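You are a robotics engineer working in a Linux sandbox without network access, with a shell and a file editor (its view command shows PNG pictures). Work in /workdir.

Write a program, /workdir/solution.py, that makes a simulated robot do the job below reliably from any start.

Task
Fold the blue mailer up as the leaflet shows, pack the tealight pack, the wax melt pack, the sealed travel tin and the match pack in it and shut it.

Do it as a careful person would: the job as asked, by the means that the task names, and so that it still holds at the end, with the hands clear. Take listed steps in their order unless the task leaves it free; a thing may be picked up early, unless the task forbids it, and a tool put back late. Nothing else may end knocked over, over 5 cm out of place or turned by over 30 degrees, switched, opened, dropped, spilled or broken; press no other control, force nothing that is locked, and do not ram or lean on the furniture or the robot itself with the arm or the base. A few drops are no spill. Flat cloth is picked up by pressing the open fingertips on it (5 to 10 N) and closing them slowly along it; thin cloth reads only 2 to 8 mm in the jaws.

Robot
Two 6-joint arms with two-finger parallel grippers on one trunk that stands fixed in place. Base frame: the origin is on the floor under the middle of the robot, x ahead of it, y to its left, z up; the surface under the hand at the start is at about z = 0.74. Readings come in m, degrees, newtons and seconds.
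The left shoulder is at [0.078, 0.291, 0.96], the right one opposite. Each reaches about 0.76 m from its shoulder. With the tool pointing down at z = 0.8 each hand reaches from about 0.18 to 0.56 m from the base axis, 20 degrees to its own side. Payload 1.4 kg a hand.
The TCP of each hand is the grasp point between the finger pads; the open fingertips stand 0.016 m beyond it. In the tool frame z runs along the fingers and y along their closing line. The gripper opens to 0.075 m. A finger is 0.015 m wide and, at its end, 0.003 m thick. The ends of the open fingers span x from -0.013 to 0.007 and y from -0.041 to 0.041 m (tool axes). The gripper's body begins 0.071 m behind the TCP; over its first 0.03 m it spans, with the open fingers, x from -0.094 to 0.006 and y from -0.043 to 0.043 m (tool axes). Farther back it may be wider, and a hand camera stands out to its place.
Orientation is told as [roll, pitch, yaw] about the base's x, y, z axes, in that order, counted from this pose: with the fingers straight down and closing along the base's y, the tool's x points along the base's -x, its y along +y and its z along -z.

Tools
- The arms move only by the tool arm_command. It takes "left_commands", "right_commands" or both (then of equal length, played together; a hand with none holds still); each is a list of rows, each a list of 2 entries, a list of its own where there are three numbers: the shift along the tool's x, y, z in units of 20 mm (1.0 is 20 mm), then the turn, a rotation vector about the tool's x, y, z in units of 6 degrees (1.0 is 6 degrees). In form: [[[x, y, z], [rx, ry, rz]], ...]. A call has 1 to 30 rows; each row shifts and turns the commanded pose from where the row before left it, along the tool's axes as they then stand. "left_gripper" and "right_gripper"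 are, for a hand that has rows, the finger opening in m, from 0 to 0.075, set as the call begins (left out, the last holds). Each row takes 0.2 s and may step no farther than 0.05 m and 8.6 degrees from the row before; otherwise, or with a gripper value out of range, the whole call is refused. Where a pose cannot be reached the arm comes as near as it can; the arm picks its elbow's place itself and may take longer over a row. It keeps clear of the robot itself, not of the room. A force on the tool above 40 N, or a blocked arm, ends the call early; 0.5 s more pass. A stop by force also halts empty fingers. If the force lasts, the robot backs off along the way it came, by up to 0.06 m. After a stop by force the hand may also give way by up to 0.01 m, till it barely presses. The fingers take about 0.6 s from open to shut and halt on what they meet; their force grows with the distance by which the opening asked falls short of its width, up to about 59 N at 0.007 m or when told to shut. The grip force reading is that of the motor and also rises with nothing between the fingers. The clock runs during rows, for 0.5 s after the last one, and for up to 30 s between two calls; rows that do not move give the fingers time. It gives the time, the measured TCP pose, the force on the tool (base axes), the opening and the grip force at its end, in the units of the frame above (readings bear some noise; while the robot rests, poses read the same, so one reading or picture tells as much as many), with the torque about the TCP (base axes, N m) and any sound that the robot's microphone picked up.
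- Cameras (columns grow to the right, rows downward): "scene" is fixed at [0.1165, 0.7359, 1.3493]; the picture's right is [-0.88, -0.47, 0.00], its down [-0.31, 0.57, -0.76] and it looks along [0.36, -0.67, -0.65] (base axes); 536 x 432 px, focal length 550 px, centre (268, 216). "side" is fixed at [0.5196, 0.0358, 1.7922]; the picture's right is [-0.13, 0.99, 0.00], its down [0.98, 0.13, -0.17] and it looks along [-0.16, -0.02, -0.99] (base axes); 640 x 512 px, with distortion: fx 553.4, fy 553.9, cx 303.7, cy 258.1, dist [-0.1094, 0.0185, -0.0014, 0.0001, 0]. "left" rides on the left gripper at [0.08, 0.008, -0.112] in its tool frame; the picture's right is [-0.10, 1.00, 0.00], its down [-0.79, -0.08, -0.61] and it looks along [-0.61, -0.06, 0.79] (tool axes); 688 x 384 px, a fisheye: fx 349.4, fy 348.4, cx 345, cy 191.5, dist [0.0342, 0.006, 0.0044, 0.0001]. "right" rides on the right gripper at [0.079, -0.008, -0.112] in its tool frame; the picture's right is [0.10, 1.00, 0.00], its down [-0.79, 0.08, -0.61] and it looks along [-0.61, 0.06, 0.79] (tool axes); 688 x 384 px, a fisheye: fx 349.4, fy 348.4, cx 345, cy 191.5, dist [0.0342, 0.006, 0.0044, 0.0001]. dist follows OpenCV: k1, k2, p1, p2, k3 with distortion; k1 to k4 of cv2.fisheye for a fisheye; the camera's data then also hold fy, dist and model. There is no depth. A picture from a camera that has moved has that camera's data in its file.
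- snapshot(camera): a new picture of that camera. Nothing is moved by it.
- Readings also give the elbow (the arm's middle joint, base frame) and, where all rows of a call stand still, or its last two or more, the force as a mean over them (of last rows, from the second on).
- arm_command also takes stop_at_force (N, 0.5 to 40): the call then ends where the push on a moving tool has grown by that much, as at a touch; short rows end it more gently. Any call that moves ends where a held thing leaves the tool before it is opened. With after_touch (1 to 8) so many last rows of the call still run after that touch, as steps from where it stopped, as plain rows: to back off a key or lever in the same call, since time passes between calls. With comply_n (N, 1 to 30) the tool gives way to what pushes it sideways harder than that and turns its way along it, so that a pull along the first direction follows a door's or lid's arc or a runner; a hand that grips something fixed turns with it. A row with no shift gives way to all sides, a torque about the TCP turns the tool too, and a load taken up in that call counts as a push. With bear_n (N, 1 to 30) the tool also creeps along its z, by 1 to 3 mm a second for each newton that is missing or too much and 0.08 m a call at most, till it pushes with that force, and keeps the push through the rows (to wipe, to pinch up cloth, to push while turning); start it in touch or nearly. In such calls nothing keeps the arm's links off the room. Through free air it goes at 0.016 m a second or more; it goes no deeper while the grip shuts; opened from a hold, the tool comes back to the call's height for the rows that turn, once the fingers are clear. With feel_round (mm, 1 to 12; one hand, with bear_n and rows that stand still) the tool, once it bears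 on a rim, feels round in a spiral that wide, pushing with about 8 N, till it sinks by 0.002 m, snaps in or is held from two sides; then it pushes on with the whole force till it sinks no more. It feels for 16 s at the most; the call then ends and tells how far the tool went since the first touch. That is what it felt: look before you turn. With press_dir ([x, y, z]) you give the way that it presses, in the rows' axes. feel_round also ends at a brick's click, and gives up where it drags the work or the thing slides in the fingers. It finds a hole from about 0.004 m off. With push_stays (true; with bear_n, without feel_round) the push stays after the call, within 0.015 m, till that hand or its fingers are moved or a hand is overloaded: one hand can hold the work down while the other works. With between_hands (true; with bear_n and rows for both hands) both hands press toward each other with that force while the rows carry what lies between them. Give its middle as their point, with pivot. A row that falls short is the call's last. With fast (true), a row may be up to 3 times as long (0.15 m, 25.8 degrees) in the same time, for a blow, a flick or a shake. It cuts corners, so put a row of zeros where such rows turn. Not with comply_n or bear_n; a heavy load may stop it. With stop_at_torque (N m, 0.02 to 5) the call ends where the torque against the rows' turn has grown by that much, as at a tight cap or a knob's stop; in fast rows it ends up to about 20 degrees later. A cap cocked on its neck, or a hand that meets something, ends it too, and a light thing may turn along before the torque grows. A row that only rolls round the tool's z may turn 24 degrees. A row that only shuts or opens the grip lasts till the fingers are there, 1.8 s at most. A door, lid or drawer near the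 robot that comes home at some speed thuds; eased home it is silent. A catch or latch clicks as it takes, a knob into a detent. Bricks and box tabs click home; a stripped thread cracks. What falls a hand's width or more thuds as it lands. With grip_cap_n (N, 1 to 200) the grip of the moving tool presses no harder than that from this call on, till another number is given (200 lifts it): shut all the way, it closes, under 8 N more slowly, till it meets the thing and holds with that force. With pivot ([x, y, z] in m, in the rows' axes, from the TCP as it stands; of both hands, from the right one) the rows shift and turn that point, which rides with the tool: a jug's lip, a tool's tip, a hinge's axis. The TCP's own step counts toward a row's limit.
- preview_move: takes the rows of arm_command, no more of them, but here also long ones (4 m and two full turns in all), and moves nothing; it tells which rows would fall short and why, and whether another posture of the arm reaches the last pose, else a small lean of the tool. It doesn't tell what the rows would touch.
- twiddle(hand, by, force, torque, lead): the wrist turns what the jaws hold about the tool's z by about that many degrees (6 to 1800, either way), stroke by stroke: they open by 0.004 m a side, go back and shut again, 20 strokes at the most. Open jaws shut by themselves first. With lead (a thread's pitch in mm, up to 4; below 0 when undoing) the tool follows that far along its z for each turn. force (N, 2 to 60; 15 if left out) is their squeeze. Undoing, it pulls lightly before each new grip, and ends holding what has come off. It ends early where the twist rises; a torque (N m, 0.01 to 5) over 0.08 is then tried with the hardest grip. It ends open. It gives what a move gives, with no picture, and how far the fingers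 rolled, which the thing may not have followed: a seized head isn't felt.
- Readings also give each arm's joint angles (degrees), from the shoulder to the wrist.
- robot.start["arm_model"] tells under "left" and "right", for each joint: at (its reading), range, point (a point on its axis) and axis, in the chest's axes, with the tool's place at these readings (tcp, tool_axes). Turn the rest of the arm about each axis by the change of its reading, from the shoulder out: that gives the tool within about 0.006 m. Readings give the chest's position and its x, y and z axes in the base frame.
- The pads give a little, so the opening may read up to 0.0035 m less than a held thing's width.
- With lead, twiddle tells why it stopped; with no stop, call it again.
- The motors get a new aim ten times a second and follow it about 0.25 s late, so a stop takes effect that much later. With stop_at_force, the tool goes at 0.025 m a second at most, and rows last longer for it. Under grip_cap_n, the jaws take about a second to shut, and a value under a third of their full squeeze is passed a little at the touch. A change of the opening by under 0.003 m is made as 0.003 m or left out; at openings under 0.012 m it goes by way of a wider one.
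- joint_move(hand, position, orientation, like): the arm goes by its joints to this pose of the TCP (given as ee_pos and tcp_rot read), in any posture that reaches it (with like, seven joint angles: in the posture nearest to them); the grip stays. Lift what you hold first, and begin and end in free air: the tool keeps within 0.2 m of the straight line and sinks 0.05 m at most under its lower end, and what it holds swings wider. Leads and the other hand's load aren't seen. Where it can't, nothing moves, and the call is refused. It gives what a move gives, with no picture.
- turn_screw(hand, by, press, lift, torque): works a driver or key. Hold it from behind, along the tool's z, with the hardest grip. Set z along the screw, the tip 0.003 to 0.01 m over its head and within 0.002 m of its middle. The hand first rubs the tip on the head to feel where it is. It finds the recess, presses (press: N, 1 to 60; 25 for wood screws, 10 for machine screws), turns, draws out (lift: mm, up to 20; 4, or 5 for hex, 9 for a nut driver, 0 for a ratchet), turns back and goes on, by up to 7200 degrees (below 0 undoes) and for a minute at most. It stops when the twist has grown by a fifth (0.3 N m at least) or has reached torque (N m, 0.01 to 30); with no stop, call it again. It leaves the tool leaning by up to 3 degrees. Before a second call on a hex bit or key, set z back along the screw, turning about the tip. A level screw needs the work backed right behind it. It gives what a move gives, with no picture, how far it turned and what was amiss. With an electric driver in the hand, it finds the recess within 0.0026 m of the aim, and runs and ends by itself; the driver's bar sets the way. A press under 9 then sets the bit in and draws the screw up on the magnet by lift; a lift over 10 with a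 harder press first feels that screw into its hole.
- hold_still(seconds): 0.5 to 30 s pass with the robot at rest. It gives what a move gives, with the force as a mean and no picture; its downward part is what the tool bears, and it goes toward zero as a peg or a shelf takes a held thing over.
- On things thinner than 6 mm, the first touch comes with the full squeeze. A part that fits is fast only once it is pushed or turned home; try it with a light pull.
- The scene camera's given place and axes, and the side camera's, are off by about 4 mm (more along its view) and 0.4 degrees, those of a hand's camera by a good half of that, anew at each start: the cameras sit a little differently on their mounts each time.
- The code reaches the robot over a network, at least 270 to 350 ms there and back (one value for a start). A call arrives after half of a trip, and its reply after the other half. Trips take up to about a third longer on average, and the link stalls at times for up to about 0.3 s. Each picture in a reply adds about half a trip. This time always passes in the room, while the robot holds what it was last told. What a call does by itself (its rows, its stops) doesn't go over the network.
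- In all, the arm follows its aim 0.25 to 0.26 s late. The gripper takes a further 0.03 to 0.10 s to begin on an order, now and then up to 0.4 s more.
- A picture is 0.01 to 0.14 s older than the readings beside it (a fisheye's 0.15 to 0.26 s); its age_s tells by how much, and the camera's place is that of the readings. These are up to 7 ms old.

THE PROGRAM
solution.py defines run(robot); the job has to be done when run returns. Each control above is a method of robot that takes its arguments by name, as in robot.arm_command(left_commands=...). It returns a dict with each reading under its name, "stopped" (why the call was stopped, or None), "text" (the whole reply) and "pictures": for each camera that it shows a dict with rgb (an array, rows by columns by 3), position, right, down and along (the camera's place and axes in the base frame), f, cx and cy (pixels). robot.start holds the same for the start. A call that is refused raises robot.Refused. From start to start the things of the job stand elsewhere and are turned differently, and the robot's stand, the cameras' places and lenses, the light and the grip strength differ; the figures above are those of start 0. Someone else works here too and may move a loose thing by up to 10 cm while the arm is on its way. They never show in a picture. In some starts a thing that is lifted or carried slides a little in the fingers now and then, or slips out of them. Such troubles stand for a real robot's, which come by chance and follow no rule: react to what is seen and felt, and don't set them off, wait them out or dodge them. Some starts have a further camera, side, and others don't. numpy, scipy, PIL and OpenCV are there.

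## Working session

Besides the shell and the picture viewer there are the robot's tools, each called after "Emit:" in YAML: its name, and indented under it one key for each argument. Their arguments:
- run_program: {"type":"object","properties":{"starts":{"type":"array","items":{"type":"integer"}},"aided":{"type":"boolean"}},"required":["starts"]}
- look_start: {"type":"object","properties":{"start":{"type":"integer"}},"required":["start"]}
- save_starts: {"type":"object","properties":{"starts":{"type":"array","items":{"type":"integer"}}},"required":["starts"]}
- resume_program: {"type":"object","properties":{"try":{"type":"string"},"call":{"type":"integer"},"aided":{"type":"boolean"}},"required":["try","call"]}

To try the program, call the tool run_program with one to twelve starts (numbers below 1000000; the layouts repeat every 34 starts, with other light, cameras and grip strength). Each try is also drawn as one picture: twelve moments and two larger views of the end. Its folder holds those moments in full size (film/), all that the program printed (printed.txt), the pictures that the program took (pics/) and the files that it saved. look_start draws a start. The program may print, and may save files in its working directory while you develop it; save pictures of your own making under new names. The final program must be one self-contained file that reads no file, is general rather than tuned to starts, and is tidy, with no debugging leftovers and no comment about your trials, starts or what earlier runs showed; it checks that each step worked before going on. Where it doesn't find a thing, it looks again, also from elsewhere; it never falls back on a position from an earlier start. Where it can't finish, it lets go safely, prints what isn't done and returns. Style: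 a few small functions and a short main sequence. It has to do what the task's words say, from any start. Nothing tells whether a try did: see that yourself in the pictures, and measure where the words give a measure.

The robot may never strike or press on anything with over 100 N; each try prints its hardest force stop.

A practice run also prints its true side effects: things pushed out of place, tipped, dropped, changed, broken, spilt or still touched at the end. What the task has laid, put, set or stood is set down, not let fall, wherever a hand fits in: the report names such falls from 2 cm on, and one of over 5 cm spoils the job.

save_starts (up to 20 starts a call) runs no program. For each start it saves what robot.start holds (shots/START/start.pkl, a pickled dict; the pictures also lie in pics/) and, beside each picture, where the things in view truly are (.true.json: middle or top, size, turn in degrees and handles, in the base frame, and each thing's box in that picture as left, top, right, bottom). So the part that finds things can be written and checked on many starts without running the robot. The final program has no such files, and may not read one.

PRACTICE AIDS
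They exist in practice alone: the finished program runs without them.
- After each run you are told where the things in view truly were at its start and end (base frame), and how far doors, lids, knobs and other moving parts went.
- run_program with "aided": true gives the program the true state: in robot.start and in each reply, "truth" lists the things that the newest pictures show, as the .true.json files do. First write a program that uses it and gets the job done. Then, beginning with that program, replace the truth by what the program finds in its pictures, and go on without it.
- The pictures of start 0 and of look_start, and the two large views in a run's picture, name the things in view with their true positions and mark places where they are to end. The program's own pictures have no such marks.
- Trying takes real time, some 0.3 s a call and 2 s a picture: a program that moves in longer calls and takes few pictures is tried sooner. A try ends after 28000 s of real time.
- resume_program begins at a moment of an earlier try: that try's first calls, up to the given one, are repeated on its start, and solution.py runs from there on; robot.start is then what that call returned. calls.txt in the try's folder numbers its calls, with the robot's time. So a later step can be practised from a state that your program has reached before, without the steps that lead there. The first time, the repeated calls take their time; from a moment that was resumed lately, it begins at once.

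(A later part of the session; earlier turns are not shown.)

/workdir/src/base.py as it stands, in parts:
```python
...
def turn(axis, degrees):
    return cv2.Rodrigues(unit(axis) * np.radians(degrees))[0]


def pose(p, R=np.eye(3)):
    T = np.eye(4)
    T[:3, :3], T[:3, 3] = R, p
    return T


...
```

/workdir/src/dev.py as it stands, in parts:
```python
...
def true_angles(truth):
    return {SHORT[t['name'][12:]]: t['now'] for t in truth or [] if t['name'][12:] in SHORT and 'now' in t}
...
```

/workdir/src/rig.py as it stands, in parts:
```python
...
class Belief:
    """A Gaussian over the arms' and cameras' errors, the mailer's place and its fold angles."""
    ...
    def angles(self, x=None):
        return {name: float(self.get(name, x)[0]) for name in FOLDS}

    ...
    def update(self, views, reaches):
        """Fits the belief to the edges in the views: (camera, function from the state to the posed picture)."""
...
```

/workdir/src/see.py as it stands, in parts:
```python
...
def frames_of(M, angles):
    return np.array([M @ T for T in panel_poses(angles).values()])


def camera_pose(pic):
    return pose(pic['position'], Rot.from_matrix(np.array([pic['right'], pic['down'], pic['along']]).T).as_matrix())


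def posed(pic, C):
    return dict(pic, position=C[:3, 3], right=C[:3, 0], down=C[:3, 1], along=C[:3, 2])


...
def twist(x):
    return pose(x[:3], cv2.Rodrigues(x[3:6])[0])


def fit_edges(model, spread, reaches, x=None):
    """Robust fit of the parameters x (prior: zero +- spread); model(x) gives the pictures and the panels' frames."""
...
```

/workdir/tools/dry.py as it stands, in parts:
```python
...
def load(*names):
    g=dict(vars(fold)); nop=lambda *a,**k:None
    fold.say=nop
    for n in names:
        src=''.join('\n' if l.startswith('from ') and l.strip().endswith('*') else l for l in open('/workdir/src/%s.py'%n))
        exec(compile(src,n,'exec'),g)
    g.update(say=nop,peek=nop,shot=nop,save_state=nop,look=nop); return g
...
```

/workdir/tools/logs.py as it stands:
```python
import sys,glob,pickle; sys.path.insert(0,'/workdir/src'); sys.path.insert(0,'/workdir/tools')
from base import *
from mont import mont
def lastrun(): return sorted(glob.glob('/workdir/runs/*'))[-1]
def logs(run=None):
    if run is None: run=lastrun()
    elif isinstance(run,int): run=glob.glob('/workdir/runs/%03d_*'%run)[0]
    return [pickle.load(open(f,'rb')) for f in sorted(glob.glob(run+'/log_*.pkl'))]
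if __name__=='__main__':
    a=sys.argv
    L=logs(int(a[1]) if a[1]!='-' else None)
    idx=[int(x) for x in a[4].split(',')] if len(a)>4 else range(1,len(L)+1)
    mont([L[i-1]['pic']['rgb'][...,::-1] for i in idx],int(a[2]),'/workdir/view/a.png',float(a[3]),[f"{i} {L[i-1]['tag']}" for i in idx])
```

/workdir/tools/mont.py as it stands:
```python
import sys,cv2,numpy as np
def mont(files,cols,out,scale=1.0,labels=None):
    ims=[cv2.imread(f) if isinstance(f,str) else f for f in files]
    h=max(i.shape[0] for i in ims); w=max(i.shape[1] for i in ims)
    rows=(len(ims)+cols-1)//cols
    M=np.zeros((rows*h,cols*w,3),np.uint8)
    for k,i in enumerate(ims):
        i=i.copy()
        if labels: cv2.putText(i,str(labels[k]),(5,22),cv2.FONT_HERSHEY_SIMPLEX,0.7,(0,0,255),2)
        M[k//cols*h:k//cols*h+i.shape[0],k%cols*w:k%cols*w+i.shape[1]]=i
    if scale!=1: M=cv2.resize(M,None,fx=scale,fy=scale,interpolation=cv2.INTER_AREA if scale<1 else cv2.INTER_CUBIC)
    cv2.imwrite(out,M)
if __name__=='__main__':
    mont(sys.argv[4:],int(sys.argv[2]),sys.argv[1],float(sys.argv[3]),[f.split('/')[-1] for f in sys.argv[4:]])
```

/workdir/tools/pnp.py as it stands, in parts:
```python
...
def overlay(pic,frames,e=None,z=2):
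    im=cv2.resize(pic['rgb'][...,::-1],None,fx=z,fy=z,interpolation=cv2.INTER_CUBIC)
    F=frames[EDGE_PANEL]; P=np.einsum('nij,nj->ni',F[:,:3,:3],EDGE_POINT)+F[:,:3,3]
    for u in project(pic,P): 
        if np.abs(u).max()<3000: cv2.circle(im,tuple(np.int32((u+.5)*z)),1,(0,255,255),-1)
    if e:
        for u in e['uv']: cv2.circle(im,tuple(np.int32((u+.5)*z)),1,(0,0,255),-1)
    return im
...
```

Emit:
resume_program:
  try: "042_start14"
  call: 215
  aided: true

```text
start 14: the program ran to its end; ended at 454 s after 67 calls; force stops 0; side effects: none; picture: runs/043_start14/film.png
truly, at the start (base frame, m): blue mailer middle [0.435, -0.082, 0.741], turned 2.0 degrees; tealight pack middle [0.445, 0.307, 0.749], turned 145.0 degrees; blue mailer inside top [0.435, -0.078, 0.743], turned 2.0 degrees; wax melt pack middle [0.692, 0.286, 0.749], turned -147.0 degrees; sealed travel tin middle [0.583, -0.344, 0.75], turned 106.0 degrees; match pack middle [0.487, -0.296, 0.748], turned 131.0 degrees; blue votive cup middle [0.39, -0.51, 0.766], turned -90.0 degrees; green votive cup middle [0.39, -0.61, 0.766], turned -90.0 degrees; white votive cup middle [0.49, -0.51, 0.766], turned -90.0 degrees; red votive cup middle [0.49, -0.61, 0.766], turned -90.0 degrees; blue mailer left lid wing middle [0.325, 0.09, 0.741], turned to 0.0 degrees (shut 90.0, open 0.0); blue mailer left back ear middle [0.316, 0.001, 0.741], turned to 0.0 degrees (shut 90.0, open 0.0); blue mailer lid middle [0.429, 0.093, 0.741], turned to -0.0 degrees (shut 90.0, open 0.0); blue mailer left inner wall middle [0.249, -0.089, 0.741], turned to -0.0 degrees (shut 90.0, open 0.0); blue mailer left wall top middle [0.281, -0.088, 0.741], turned to -0.0 degrees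 (shut 90.0, open 0.0); blue mailer tuck flap middle [0.426, 0.175, 0.741], turned to -0.0 degrees (shut 90.0, open 0.0)
truly, at the end (base frame, m): blue mailer middle [0.376, -0.019, 0.741], turned -87.0 degrees; tealight pack middle [0.445, 0.307, 0.749], turned 145.0 degrees; blue mailer inside top [0.38, -0.019, 0.743], turned -87.0 degrees; wax melt pack middle [0.692, 0.286, 0.749], turned -147.0 degrees; sealed travel tin middle [0.583, -0.344, 0.75], turned 106.0 degrees; match pack middle [0.56, -0.277, 0.748], turned 130.0 degrees; blue mailer right lid wing middle [0.434, -0.118, 0.858], turned to 18.2 degrees (shut 90.0, open 0.0); blue mailer lid middle [0.435, -0.016, 0.857], turned to -1.1 degrees (shut 90.0, open 0.0); blue mailer left lid wing middle [0.429, 0.087, 0.858], turned to 1.5 degrees (shut 90.0, open 0.0); blue mailer back wall middle [0.435, -0.016, 0.771], turned to 90.6 degrees (shut 90.0, open 0.0); blue mailer tuck flap middle [0.43, -0.016, 0.939], turned to 13.9 degrees (shut 90.0, open 0.0); blue mailer right wall top middle [0.381, -0.109, 0.8], turned to 80.3 degrees (shut 90.0, open 0.0); blue mailer right inner wall middle [0.381, -0.105, 0.772], turned to 98.9 degrees (shut 90.0, open 0.0); blue mailer right outer wall middle [0.381, -0.112, 0.771], turned to 89.6 degrees (shut 90.0, open 0.0); blue mailer left back ear middle [0.404, 0.073, 0.769], turned to 89.5 degrees (shut 90.0, open 0.0); blue mailer left wall top middle [0.372, 0.071, 0.8], turned to 80.2 degrees (shut 90.0, open 0.0)
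truly, parts that move: blue mailer left lid wing turns from 90 (shut) to 0 (open) degrees: 0 at the start, -0.2 to 2.4 on the way, 1.5 at the end; blue mailer left back ear turns from 90 (shut) to 0 (open) degrees: 0 at the start, 0 to 90 on the way, 89.5 at the end; blue mailer lid turns from 90 (shut) to 0 (open) degrees: -0 at the start, -5.4 to 1.2 on the way, -1.1 at the end; blue mailer left inner wall turns from 90 (shut) to 0 (open) degrees: -0 at the start, -0 to 110.5 on the way, 99 at the end; blue mailer left wall top turns from 90 (shut) to 0 (open) degrees: -0 at the start, -0 to 99.5 on the way, 80.2 at the end; blue mailer tuck flap turns from 90 (shut) to 0 (open) degrees: -0 at the start, -0 to 31.4 on the way, 13.9 at the end; blue mailer front wall turns from 90 (shut) to 0 (open) degrees: 90 at the start, 90 to 90.8 on the way, 90.2 at the end; blue mailer right inner wall turns from 90 (shut) to 0 (open) degrees: 98.9 at the start, 98.9 to 98.9 on the way, 98.9 at the end
 -9 742] y-93.0 t0 tuck=14 lid=-2 topL=80 bearL=90 innerL=99 outerL=90 back=91 fearL=90
  #13 rest M[411 -11 742] y-93.0 t0 wingL=2 topL=80 lid=-2 bearL=90 tuck=14 innerL=99 outerL=90 back=91 fearL=90
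STATE 411.9
  #15 ready M[412 -11 742] y-92.0 t0 wingL=2 topL=80 lid=-2 bearL=90 innerL=99 outerL=90 back=91 tuck=14 fearL=90
 420.2 wing 30 T4.0           | R [113.7  45.  102.9] F[-2.9 -3.1 -0.6] w61.2 | L [-57.1  56.3 104.3] F[-0.6  3.5 -0.9] w2.7
  #17 swept M[417  -9 742] y-93.0 t0 wingL=2 wingR=22 topL=80 bearL=90 innerL=99 outerL=90 topR=80 back=91 tuck=14
 423.1 wing 34 T5.1           | R [104.5  47.7 103.2] F[-7.3 -1.9 -1.7] w61.2 | L [-59.7  53.1 103.9] F[ 3.   2.3 -1.3] w2.3
  #19 swept M[413  -7 742] y-93.0 t0 wingL=2 wingR=32 topL=80 lid=-2 bearL=90 innerL=99 outerL=90 topR=80 back=91 tuck=14
 426.0 wing 208 T-2.1         | R [ 76.   62.  110.9] F[-5.5 -0.  -1.9] w61.6 | L [-58.4  45.4 104.6] F[ 4.1  0.9 -1.6] w2.3
  #21 swept M[404  -9 742] y-94.0 t1 wingL=2 wingR=18 lid=-3 topL=80 bearL=90 innerL=99 outerL=90 back=91 tuck=14 fearL=90
 429.0 squeezed               | R [ 65.8  64.9 105.4] F[-0.1 -1.   0.1] w0.0 | L [-54.5  50.3 104.5] F[-1.2  1.8 -0.6] w2.3
  #23 squeezed M[411 -12 742] y-93.0 t0 wingR=27 lid=-2 topL=80 bearL=90 innerL=99 outerL=90 bearR=90 topR=80 back=91
  #25 ready M[409 -10 741] y-94.0 t0 wingR=18 lid=-2 topR=80 back=91 tuck=14 innerR=99 outerR=90 bearL=90 topL=80
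 440.3 wing 76 T0.2           | L [ 95.5  21.8 106. ] F[-0.4  0.7  0.2] w61.9 | R [-67.4  77.6 109.7] F[ 0.5 -0.1  0.2] w0.0
  #27 swept M[389 -20 741] y-85.0 t0 wingL=2 wingR=18 bearL=90 topL=80 tuck=14 back=91 topR=80 outerL=90 innerL=99
 443.2 wing 110 T0.0          | L [ 72.9  21.9 108.9] F[0.1 0.3 0.1] w61.9 | R [-56.4  60.1 111.3] F[ 0.7 -0.6 -0.4] w0.0
  #29 swept M[384 -22 741] y-84.0 t0 wingL=2 wingR=18 tuck=14 back=91 bearL=90 topR=80 topL=80 innerR=99 innerL=99
 446.1 wing 160 T0.5          | L [ 53.8  46.  114.6] F[-0.4  0.4 -0.4] w61.9 | R [-49.6  42.8 111.2] F[ 1.1 -0.3 -0.4] w0.0
  #31 swept M[377 -19 741] y-87.0 t0 wingR=18 wingL=2 tuck=14 back=91 topR=80 innerR=99 outerR=90 bearL=90 topL=80
 449.1 squeezed               | L [ 60.4  57.7 102.1] F[0.7 0.4 0.7] w0.0 | R [-63.1  54.6 105.2] F[ 0.3  0.5 -0.2] w0.0
  #33 squeezed M[376 -19 741] y-87.0 t0 wingL=2 wingR=18 back=91 bearL=90 tuck=14 topR=80 topL=80 innerR=99 outerR=90
  #35 rest M[376 -19 741] y-87.0 t0 wingR=18 wingL=2 back=91 tuck=14 topR=80 innerR=99 outerR=90 bearL=90 topL=80
STATE 453.4
```

```bash
cd /workdir; head -22 runs/043_start14/printed.txt | cut -c1-150; python3 tools/logs.py - 3 0.7 1,2,4,5,6,7,8,9,10,17,18,20
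```

```text
 389.0 clamped                | R [168.7 -45.9 131.2] F[-1.2  0.2 -1. ] w40.3 | L [-61.2  64.7 104.1] F[ 0.3  0.5 -0.2] w2.3
  #1 clamped M[429  -7 742] y-90.0 t0 topL=80 bearL=90 innerL=99 outerL=90 back=90 fearL=90 topR=80
STATE 389.0
  #3 ready M[429  -7 742] y-90.0 t0 topL=80 bearL=90 innerL=99 outerL=90 back=90 fearL=90
 398.2 tuck 23 T4.9           | R [ 40.9  48.  207. ] F[-1.3 -3.9 -4.2] w61.6 | L [-61.1  60.3 104.1] F[-1.7  1.4  3.6] w2.7
  #5 swept M[422  -6 742] y-93.0 t0 tuck=22 topL=80 bearL=90 innerL=99 outerL=90 back=90 fearL=90
 401.1 tuck 32 T4.8           | R [ 39.8  48.1 196.6] F[-3.5 -0.8 -8.4] w61.9 | L [-62.   59.7 103.5] F[-0.1 -0.8  5.7] w2.3
  #7 swept M[421  -6 741] y-93.0 t0 tuck=31 topL=80 bearL=90 innerL=99 outerL=90 back=90 fearL=90
 404.3 tuck 193 T-0.9         | R [ 48.8  62.6 150.7] F[-2.  -0.4 -3.7] w61.9 | L [-55.   45.6 103.9] F[1.5 0.1 4. ] w2.3
  #9 swept M[406 -10 742] y-94.0 t0 topL=80 lid=-2 tuck=15 bearL=90 innerL=99 outerL=90 back=91 fearL=90
 407.2 squeezed               | R [ 43.1  68.4 150.7] F[-1.  -1.3 -0.3] w0.0 | L [-57.6  52.  105.3] F[ 0.1  2.2 -1.1] w2.3
  #11 squeezed M[413  -9 742] y-93.0 t0 tuck=14 lid=-2 topL=80 bearL=90 innerL=99 outerL=90 back=91 fearL=90
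  #13 rest M[411 -11 742] y-93.0 t0 wingL=2 topL=80 lid=-2 bearL=90 tuck=14 innerL=99 outerL=90 back=91 fearL=90
STATE 411.9
  #15 ready M[412 -11 742] y-92.0 t0 wingL=2 topL=80 lid=-2 bearL=90 innerL=99 outerL=90 back=91 tuck=14 fearL=90
 420.2 wing 30 T4.0           | R [113.7  45.  102.9] F[-2.9 -3.1 -0.6] w61.2 | L [-57.1  56.3 104.3] F[-0.6  3.5 -0.9] w2.7
  #17 swept M[417  -9 742] y-93.0 t0 wingL=2 wingR=22 topL=80 bearL=90 innerL=99 outerL=90 topR=80 back=91 tuck=14
 423.1 wing 34 T5.1           | R [104.5  47.7 103.2] F[-7.3 -1.9 -1.7] w61.2 | L [-59.7  53.1 103.9] F[ 3.   2.3 -1.3] w2.3
  #19 swept M[413  -7 742] y-93.0 t0 wingL=2 wingR=32 topL=80 lid=-2 bearL=90 innerL=99 outerL=90 topR=80 back=91 tuck=14
 426.0 wing 208 T-2.1         | R [ 76.   62.  110.9] F[-5.5 -0.  -1.9] w61.6 | L [-58.4  45.4 104.6] F[ 4.1  0.9 -1.6] w2.3
  #21 swept M[404  -9 742] y-94.0 t1 wingL=2 wingR=18 lid=-3 topL=80 bearL=90 innerL=99 outerL=90 back=91 tuck=14 fearL=90
 429.0 squeezed               | R [ 65.8  64.9 105.4] F[-0.1 -1.   0.1] w0.0 | L [-54.5  50.3 104.5] F[-1.2  1.8 -0.6] w2.3
```

View /workdir/view/a.png

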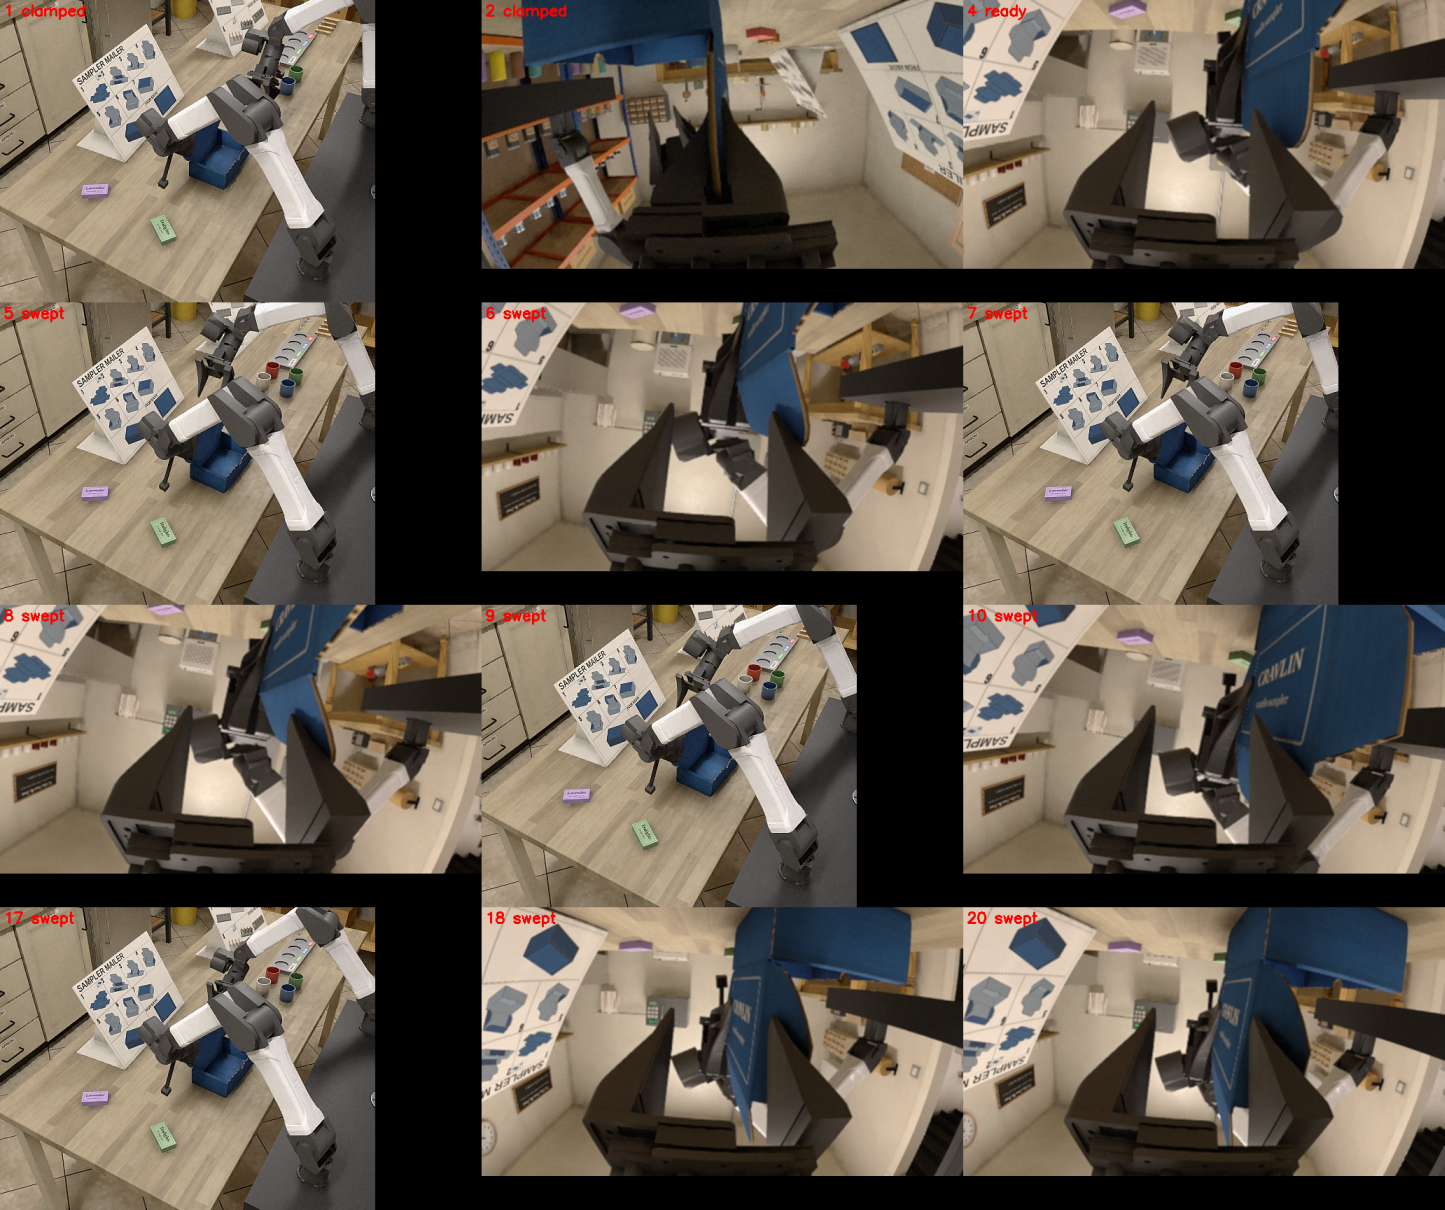

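```bash
cd /workdir; cat tools/pnp.py | head -42; python3 - <<'E'
import pickle
l=pickle.load(open('/workdir/runs/043_start14/log_002.pkl','rb'))
print(l.keys()); print(l['truth'][0]); print([t for t in l['truth'] if 'lid' in t['name']][0])
E
```

```text
import sys; sys.path.insert(0,'/workdir/tools')
from logs import *
from see import *
np.set_printoptions(precision=2,suppress=True,linewidth=180)
def tM(truth):
    T={t['name']:t for t in truth}
    m=T['blue mailer']; A=[];B=[]
    C={'base':(0,0),'back wall':(0,88.2),'front wall':(0,-87.7),'lid':(0,174.4),'tuck flap':(0,257.1)}
    for s,n in ((-1,'left'),(1,'right')):
        for k,(x,y) in {'back ear':(116.1,86.7),'front ear':(116,-86.7),'inner wall':(186.7,0),'lid wing':(103.4,175.6),'outer wall':(122.6,0),'wall top':(154.9,0)}.items(): C[n+' '+k]=(s*x,y)
    for k,v in C.items():
        t=T.get('blue mailer'+('' if k=='base' else ' '+k))
        if t: A.append(np.array(v)/1000);B.append(t['centre'][:2])
    A,B=np.array(A),np.array(B)
    if len(A)<4: return pose([*m['centre'][:2],.74],turn([0,0,1],m['yaw']))
    a,b=A-A.mean(0),B-B.mean(0); R=turn([0,0,1],np.degrees(np.arctan2((a[:,0]*b[:,1]-a[:,1]*b[:,0]).sum(),(a*b).sum())))
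    return pose([*(B.mean(0)-R[:2,:2]@A.mean(0)),.74],R)
def pnp(pic,M,reaches=(36,24,12,6,3,2)):
    C0=camera_pose(pic); fr=frames_of(M,{})
    x,info=fit_edges(lambda x:([posed(pic,C0@twist(x))],fr),[.01]*3+[.05]*3,reaches)
    return C0@twist(x),info
def overlay(pic,frames,e=None,z=2):
    im=cv2.resize(pic['rgb'][...,::-1],None,fx=z,fy=z,interpolation=cv2.INTER_CUBIC)
    F=frames[EDGE_PANEL]; P=np.einsum('nij,nj->ni',F[:,:3,:3],EDGE_POINT)+F[:,:3,3]
    for u in project(pic,P): 
        if np.abs(u).max()<3000: cv2.circle(im,tuple(np.int32((u+.5)*z)),1,(0,255,255),-1)
    if e:
        for u in e['uv']: cv2.circle(im,tuple(np.int32((u+.5)*z)),1,(0,0,255),-1)
    return im
if __name__=='__main__':
    D={}
    for s in (4,13,20):
        L=logs(f'/workdir/runs/011_start{s}'); ims=[]
        for l in L[2:]:
            M=tM(l['truth']); C,info=pnp(l['pic'],M); l['C']=C; l['M']=M; l['cov']=info['cov']; l['good']=info['good']; l['edges']=info['edges'][0]; l['r']=info['r']
            ims.append(overlay(posed(l['pic'],C),frames_of(M,{}),info['edges'][0],1))
        print(s,[l['good'] for l in L[2:]],np.median([np.median(abs(l['r'])) for l in L[2:]]))
        D[s]=L[2:]
    pickle.dump(D,open('/workdir/pnp.pkl','wb'))
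    mont(ims[0:54:6],3,'/workdir/view/a.png',0.9)
dict_keys(['tag', 'cam', 'pic', 'truth', 'true', 'w', 'x', 'cov', 'clock'])
{'name': 'blue mailer', 'centre': [0.429, -0.007, 0.742], 'size': [0.186, 0.118, 0.003], 'yaw': -90.0, 'tilt': 0, 'foot_top_z': [0.74, 0.743]}
{'name': 'blue mailer left lid wing', 'centre': [0.489, 0.096, 0.858], 'handles': [[0.489, 0.116, 0.871]], 'moves': 'turns', 'axis': [0.0, 0.0, 1.0], 'pivot': [0.489, 0.075, 0.855], 'now': -0.2, 'shut_open': [90.0, 0.0]}
```

```bash
cd /workdir; cat > tools/err.py <<'E'
import sys; sys.path.insert(0,'/workdir/tools')
from pnp import *
from rig import *
from dev import true_angles
np.set_printoptions(precision=1,suppress=True,linewidth=180)
def states(run):
    """yields log, true M, true angles"""
    L=logs(run); B=Belief()
    for i,l in enumerate(L):
        A=B.angles(l['x']); m=None
        for k in sorted(L,key=lambda k:-abs(k['clock']-l['clock'])):
            if abs(k['clock']-l['clock'])<1.5:
                A.update(true_angles(k['truth'])); m=next((t for t in k['truth'] if t['name']=='blue mailer'),m)
        if m and m['tilt']<1: yield i+1,l,pose([*m['centre'][:2],.74],turn([0,0,1],m['yaw'])),A
if __name__=='__main__':
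    ims=[]
    for run in map(int,sys.argv[1:]):
        for i,l,M,A in states(run):
            if l['cam'] not in('left','right'): continue
            pic=l['pic']; C0=camera_pose(pic); fr=frames_of(M,A); T=l['true'][l['cam'][0].upper()]
            K=np.linalg.inv(C0)@T
            x,info=fit_edges(lambda x:([posed(pic,C0@K@twist(x)@np.linalg.inv(K))],fr),[.006]*3+[.02]*3,(24,12,6,3,2))
            R=T[:3,:3]; sd=np.sqrt(np.diag(R@info['cov'][:3,:3]@R.T))*1000
            print(run,i,l['tag'],l['cam'],'n',info['good'],'of',len(info['r']),'err',R@x[:3]*1000,'sd',sd,'rot',np.degrees(R@x[3:]))
            im=overlay(posed(pic,C0@K@twist(x)@np.linalg.inv(K)),fr,info['edges'][0],1); cv2.putText(im,'%d/%d'%(run,i),(5,20),0,0.7,(0,0,255),2); ims.append(im)
    mont(ims[::max(1,len(ims)//9)][:9],3,'/workdir/view/a.png',0.75)
E
python3 tools/err.py 25 30 31 34 37 43
```

```text
Traceback (most recent call last):
  File "/workdir/tools/err.py", line 4, in <module>
    from dev import true_angles
  File "/workdir/src/dev.py", line 3, in <module>
    np.set_printoptions(precision=4, suppress=True, linewidth=200)
    ^^
NameError: name 'np' is not defined
```

View /workdir/view/a.png

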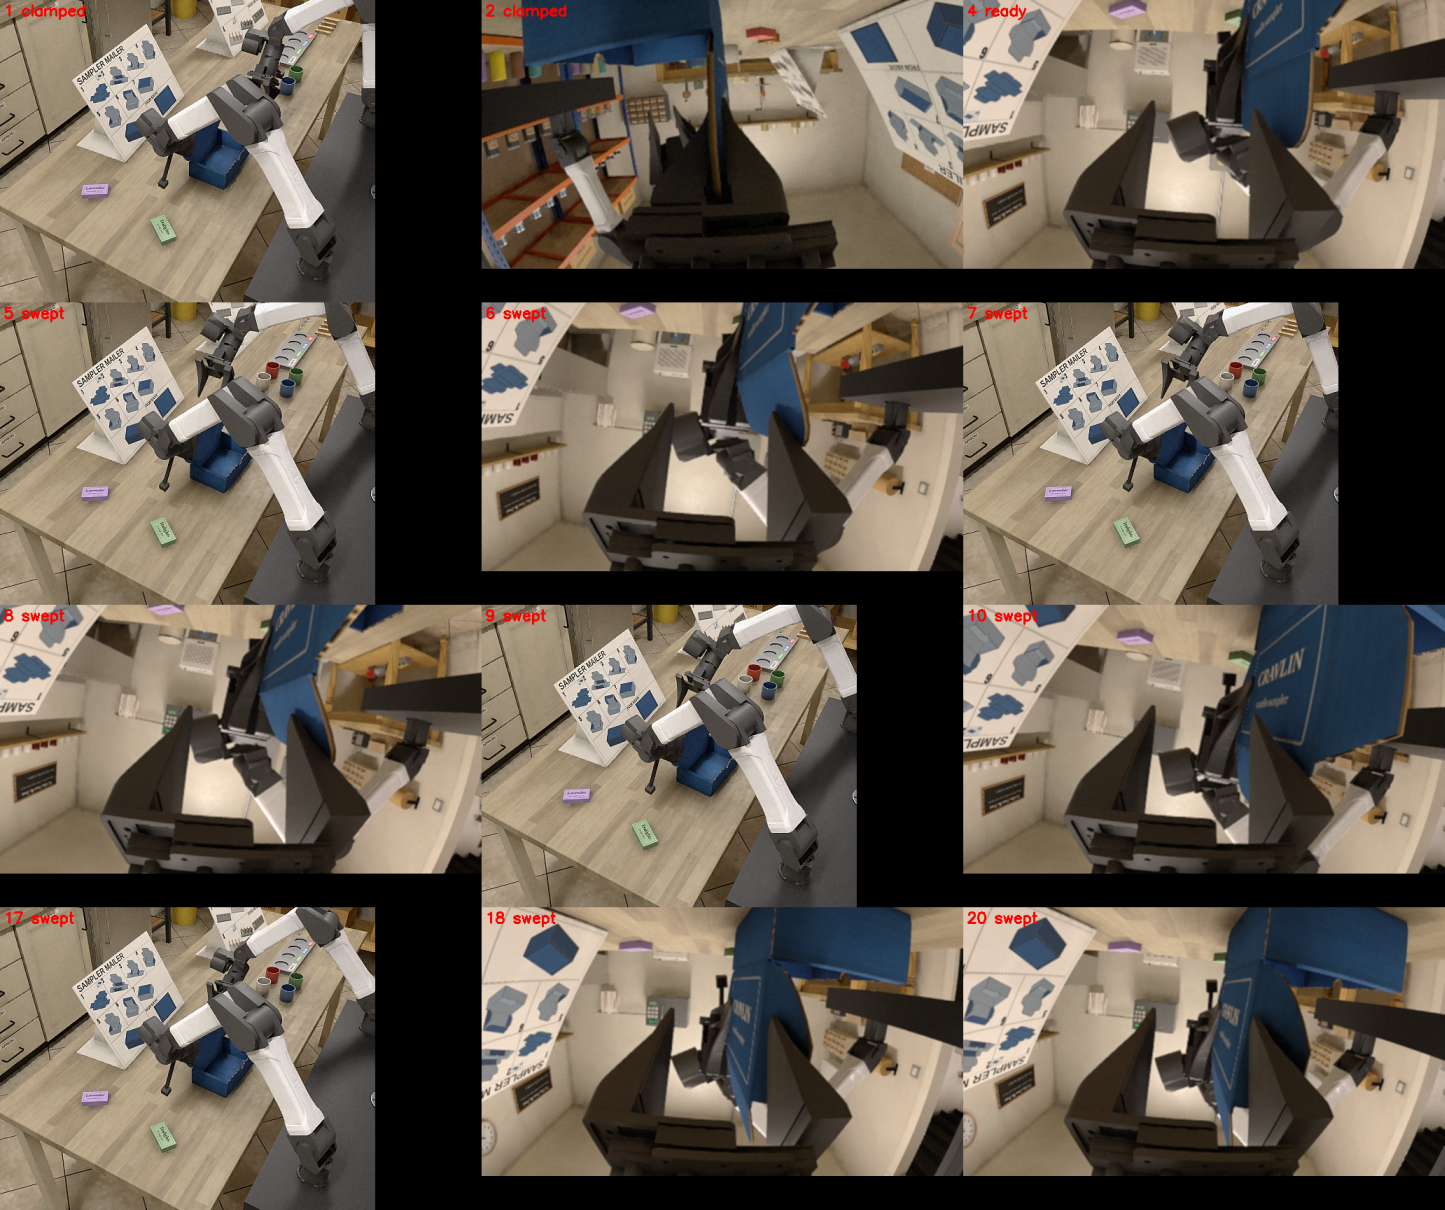

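```bash
cd /workdir; sed -i '1i from rig import *' src/dev.py; python3 tools/err.py 25 30 31 34 37 43 2>&1 | tail -70
```

```text
25 4 pushed left n 65 of 68 err [ 0.3 -5.4 -2.1] sd [1.7 0.4 2. ] rot [-0.3  0.2 -0.3]
25 5 pushed right n 47 of 51 err [ 2.7 -0.2  2.3] sd [2.1 0.6 2.4] rot [-0.1 -0.1 -0.1]
30 6 pushed left n 97 of 113 err [ 5.6 -1.8 -1.1] sd [0.3 0.4 0.2] rot [-0.4 -0.7 -0.1]
30 7 pushed right n 137 of 138 err [1.7 3.  0.3] sd [0.9 0.6 1.8] rot [-0.5  0.1 -0.2]
31 5 pushed right n 107 of 163 err [ 6.1 -0.9 -2. ] sd [0.3 0.3 0.2] rot [-0.3  0.7 -0.3]
31 9 pushed right n 160 of 170 err [ 7.   0.3 -2.6] sd [0.1 0.4 0.4] rot [-0.2  0.1  0.1]
34 1 pressed right n 80 of 108 err [ 6.6 -0.9 -0.9] sd [0.4 0.5 0.4] rot [ 1.1  0.7 -0.1]
34 3 rest right n 79 of 123 err [ 1.8  3.  -2.2] sd [1.4 1.2 0.8] rot [ 0.3 -0.5 -0. ]
34 7 up right n 121 of 153 err [-1.7 -0.6 -1. ] sd [1.4 0.5 1.4] rot [-0.3 -0.9  0.1]
34 8 over right n 95 of 96 err [2.7 0.9 0.3] sd [1.5 0.4 1.2] rot [-0.7  0.1  0.3]
34 9 w54 right n 92 of 98 err [4.1 0.1 0.6] sd [1.  0.3 1. ] rot [-0.7  0.3  0.3]
34 10 w44 right n 83 of 86 err [ 3.1  2.1 -0.2] sd [1.2 0.5 1.3] rot [-0.7  0.3  0.5]
34 11 w30 right n 82 of 94 err [ 3.8  2.  -0.3] sd [1.1 0.4 0.7] rot [-0.6  0.3  0.4]
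34 12 w18 right n 90 of 98 err [ 4.4  2.1 -0.8] sd [1.1 0.3 0.8] rot [-0.6  0.1  0.4]
34 13 shut right n 65 of 71 err [ 1.4 -1.8  0.3] sd [3.6 1.2 1.5] rot [-0.7  0.   0.2]
34 14 rest right n 110 of 129 err [ 2.5 -0.1 -0.3] sd [1.5 0.7 1.4] rot [-0.5  0.4  0.3]
37 1 shut right n 68 of 75 err [ 2.  -0.8  0.6] sd [3.5 0.6 1.4] rot [-0.7  0.2  0.2]
37 2 down right n 75 of 76 err [5.6 0.6 0.1] sd [0.8 0.4 0.7] rot [-0.8 -0.1  0.4]
37 3 ridge right n 75 of 84 err [ 1.9  0.5 -0.6] sd [2.9 0.3 2.4] rot [-0.5  0.1 -0.2]
37 4 ridge right n 76 of 82 err [ 2.5  0.2 -0. ] sd [3.1 0.3 2.2] rot [-0.6 -0.2 -0.3]
37 5 rest right n 132 of 138 err [ 2.5  1.1 -0.4] sd [1.9 0.7 1.7] rot [-0.5 -0.   0.5]
37 10 pushed left n 60 of 92 err [ 2.9  1.8 -1.2] sd [0.4 0.5 0.4] rot [-1.   0.3 -0.1]
37 14 pushed left n 77 of 89 err [ 4.1 -0.4 -2.1] sd [0.2 0.4 0.4] rot [-0.4 -0.1  0.6]
37 16 pressed left n 73 of 91 err [ 4.1  0.3 -1.4] sd [0.5 0.5 0.5] rot [-1.6  0.5  0.5]
37 18 rest left n 55 of 119 err [4.6 1.7 1.9] sd [1.1 1.  0.7] rot [-0.5  0.6  0.2]
37 21 lowered left n 198 of 226 err [ 6.4 -2.2 -0.9] sd [0.6 0.6 0.6] rot [-0.5 -0.1 -0.1]
37 22 up left n 103 of 128 err [-0.3 -2.9 -0. ] sd [1.1 0.5 1.2] rot [-0.3 -0.2  0.3]
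37 23 over left n 66 of 88 err [ 2.2 -2.8 -0.7] sd [1.2 0.5 1.3] rot [-0.6 -0.2  0.3]
37 24 w54 left n 63 of 81 err [ 2.  -4.2 -1.2] sd [1.1 0.5 1.3] rot [ 0.  -0.1  0.1]
37 25 w44 left n 65 of 83 err [ 2.1 -3.7 -0.5] sd [1.1 0.4 1.3] rot [-0.5 -0.2  0.2]
37 26 w28 left n 46 of 67 err [ 2.8 -4.  -0.4] sd [2.3 0.4 1.7] rot [-0.3 -0.2  0.1]
37 27 shut left n 53 of 75 err [ 2.  -3.3 -1.1] sd [2.1 1.2 1.3] rot [-0.  -0.2  0.1]
37 28 down left n 55 of 75 err [ 3.9 -2.7  3.1] sd [2.1 1.2 1.4] rot [-0.2 -0.4  0.3]
37 29 ridge left n 72 of 88 err [ 2.2 -4.2  1.1] sd [1.3 0.7 2.2] rot [ 0.2 -0.7  0.3]
37 30 ridge left n 66 of 90 err [ 1.3 -3.4  0.3] sd [1.5 0.4 1.3] rot [-0.3 -0.5  0.5]
37 31 rest left n 108 of 142 err [ 0.4 -6.1  2.8] sd [1.6 0.5 1.6] rot [ 0.5 -0.7  0.1]
43 2 clamped left n 98 of 125 err [ 1.4 -1.6 -0.4] sd [0.2 0.8 1.1] rot [-0.4 -0.2  0.7]
43 4 ready right n 33 of 41 err [-0.5 -1.5 -0.2] sd [1.6 2.7 0.8] rot [ 0.1 -0.1  0.3]
43 6 swept right n 45 of 53 err [-0.7 -0.6 -1.8] sd [0.9 1.6 0.6] rot [0.4 0.1 0.4]
43 8 swept right n 56 of 68 err [ 0.3 -1.1 -0.7] sd [0.6 1.6 0.7] rot [ 0.1  0.2 -0.1]
43 10 swept right n 72 of 77 err [ 2.5  0.5 -1.7] sd [1.  1.1 0.5] rot [-0.   0.9 -0.4]
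43 12 squeezed right n 63 of 77 err [ 1.5  0.5 -1.7] sd [0.9 2.  0.5] rot [-0.1  0.8 -0.5]
43 14 rest right n 97 of 148 err [-2.6  1.7 -0.8] sd [0.6 2.8 0.8] rot [-0.   0.2 -0.5]
43 16 ready right n 158 of 174 err [ 3.   2.2 -1.5] sd [0.4 0.7 1. ] rot [-0.   0.5 -0.1]
43 18 swept right n 143 of 197 err [ 4.   4.7 -0.8] sd [0.5 0.7 0.6] rot [0.1 0.  0.5]
43 20 swept right n 150 of 199 err [ 2.3  4.2 -1.4] sd [0.4 0.6 0.6] rot [0.3 0.5 0.4]
43 24 squeezed right n 105 of 112 err [ 4.1  2.3 -1.7] sd [0.4 0.6 0.5] rot [-0.1  0.6 -0.4]
43 26 ready left n 129 of 142 err [ 1.1 -0.1 -1.4] sd [0.5 1.  1.4] rot [-0.6  0.3  1.1]
43 28 swept left n 148 of 176 err [ 1.9  2.4 -1.4] sd [0.5 1.8 1.1] rot [-0.1  0.8  0.8]
43 30 swept left n 118 of 140 err [ 1.7 -1.3 -3.4] sd [0.6 0.8 1.1] rot [-0.5  1.1  0.6]
43 32 swept left n 109 of 113 err [ 2.4 -0.5 -2.8] sd [0.6 0.6 0.6] rot [-0.2  0.9  0.5]
43 34 squeezed left n 113 of 124 err [ 1.2 -1.9 -2.1] sd [0.5 0.7 0.7] rot [-0.3  0.7  0.7]
43 36 rest left n 160 of 181 err [ 1.7  0.2 -1.1] sd [0.8 1.7 1.6] rot [-0.1  0.7  0.3]
```

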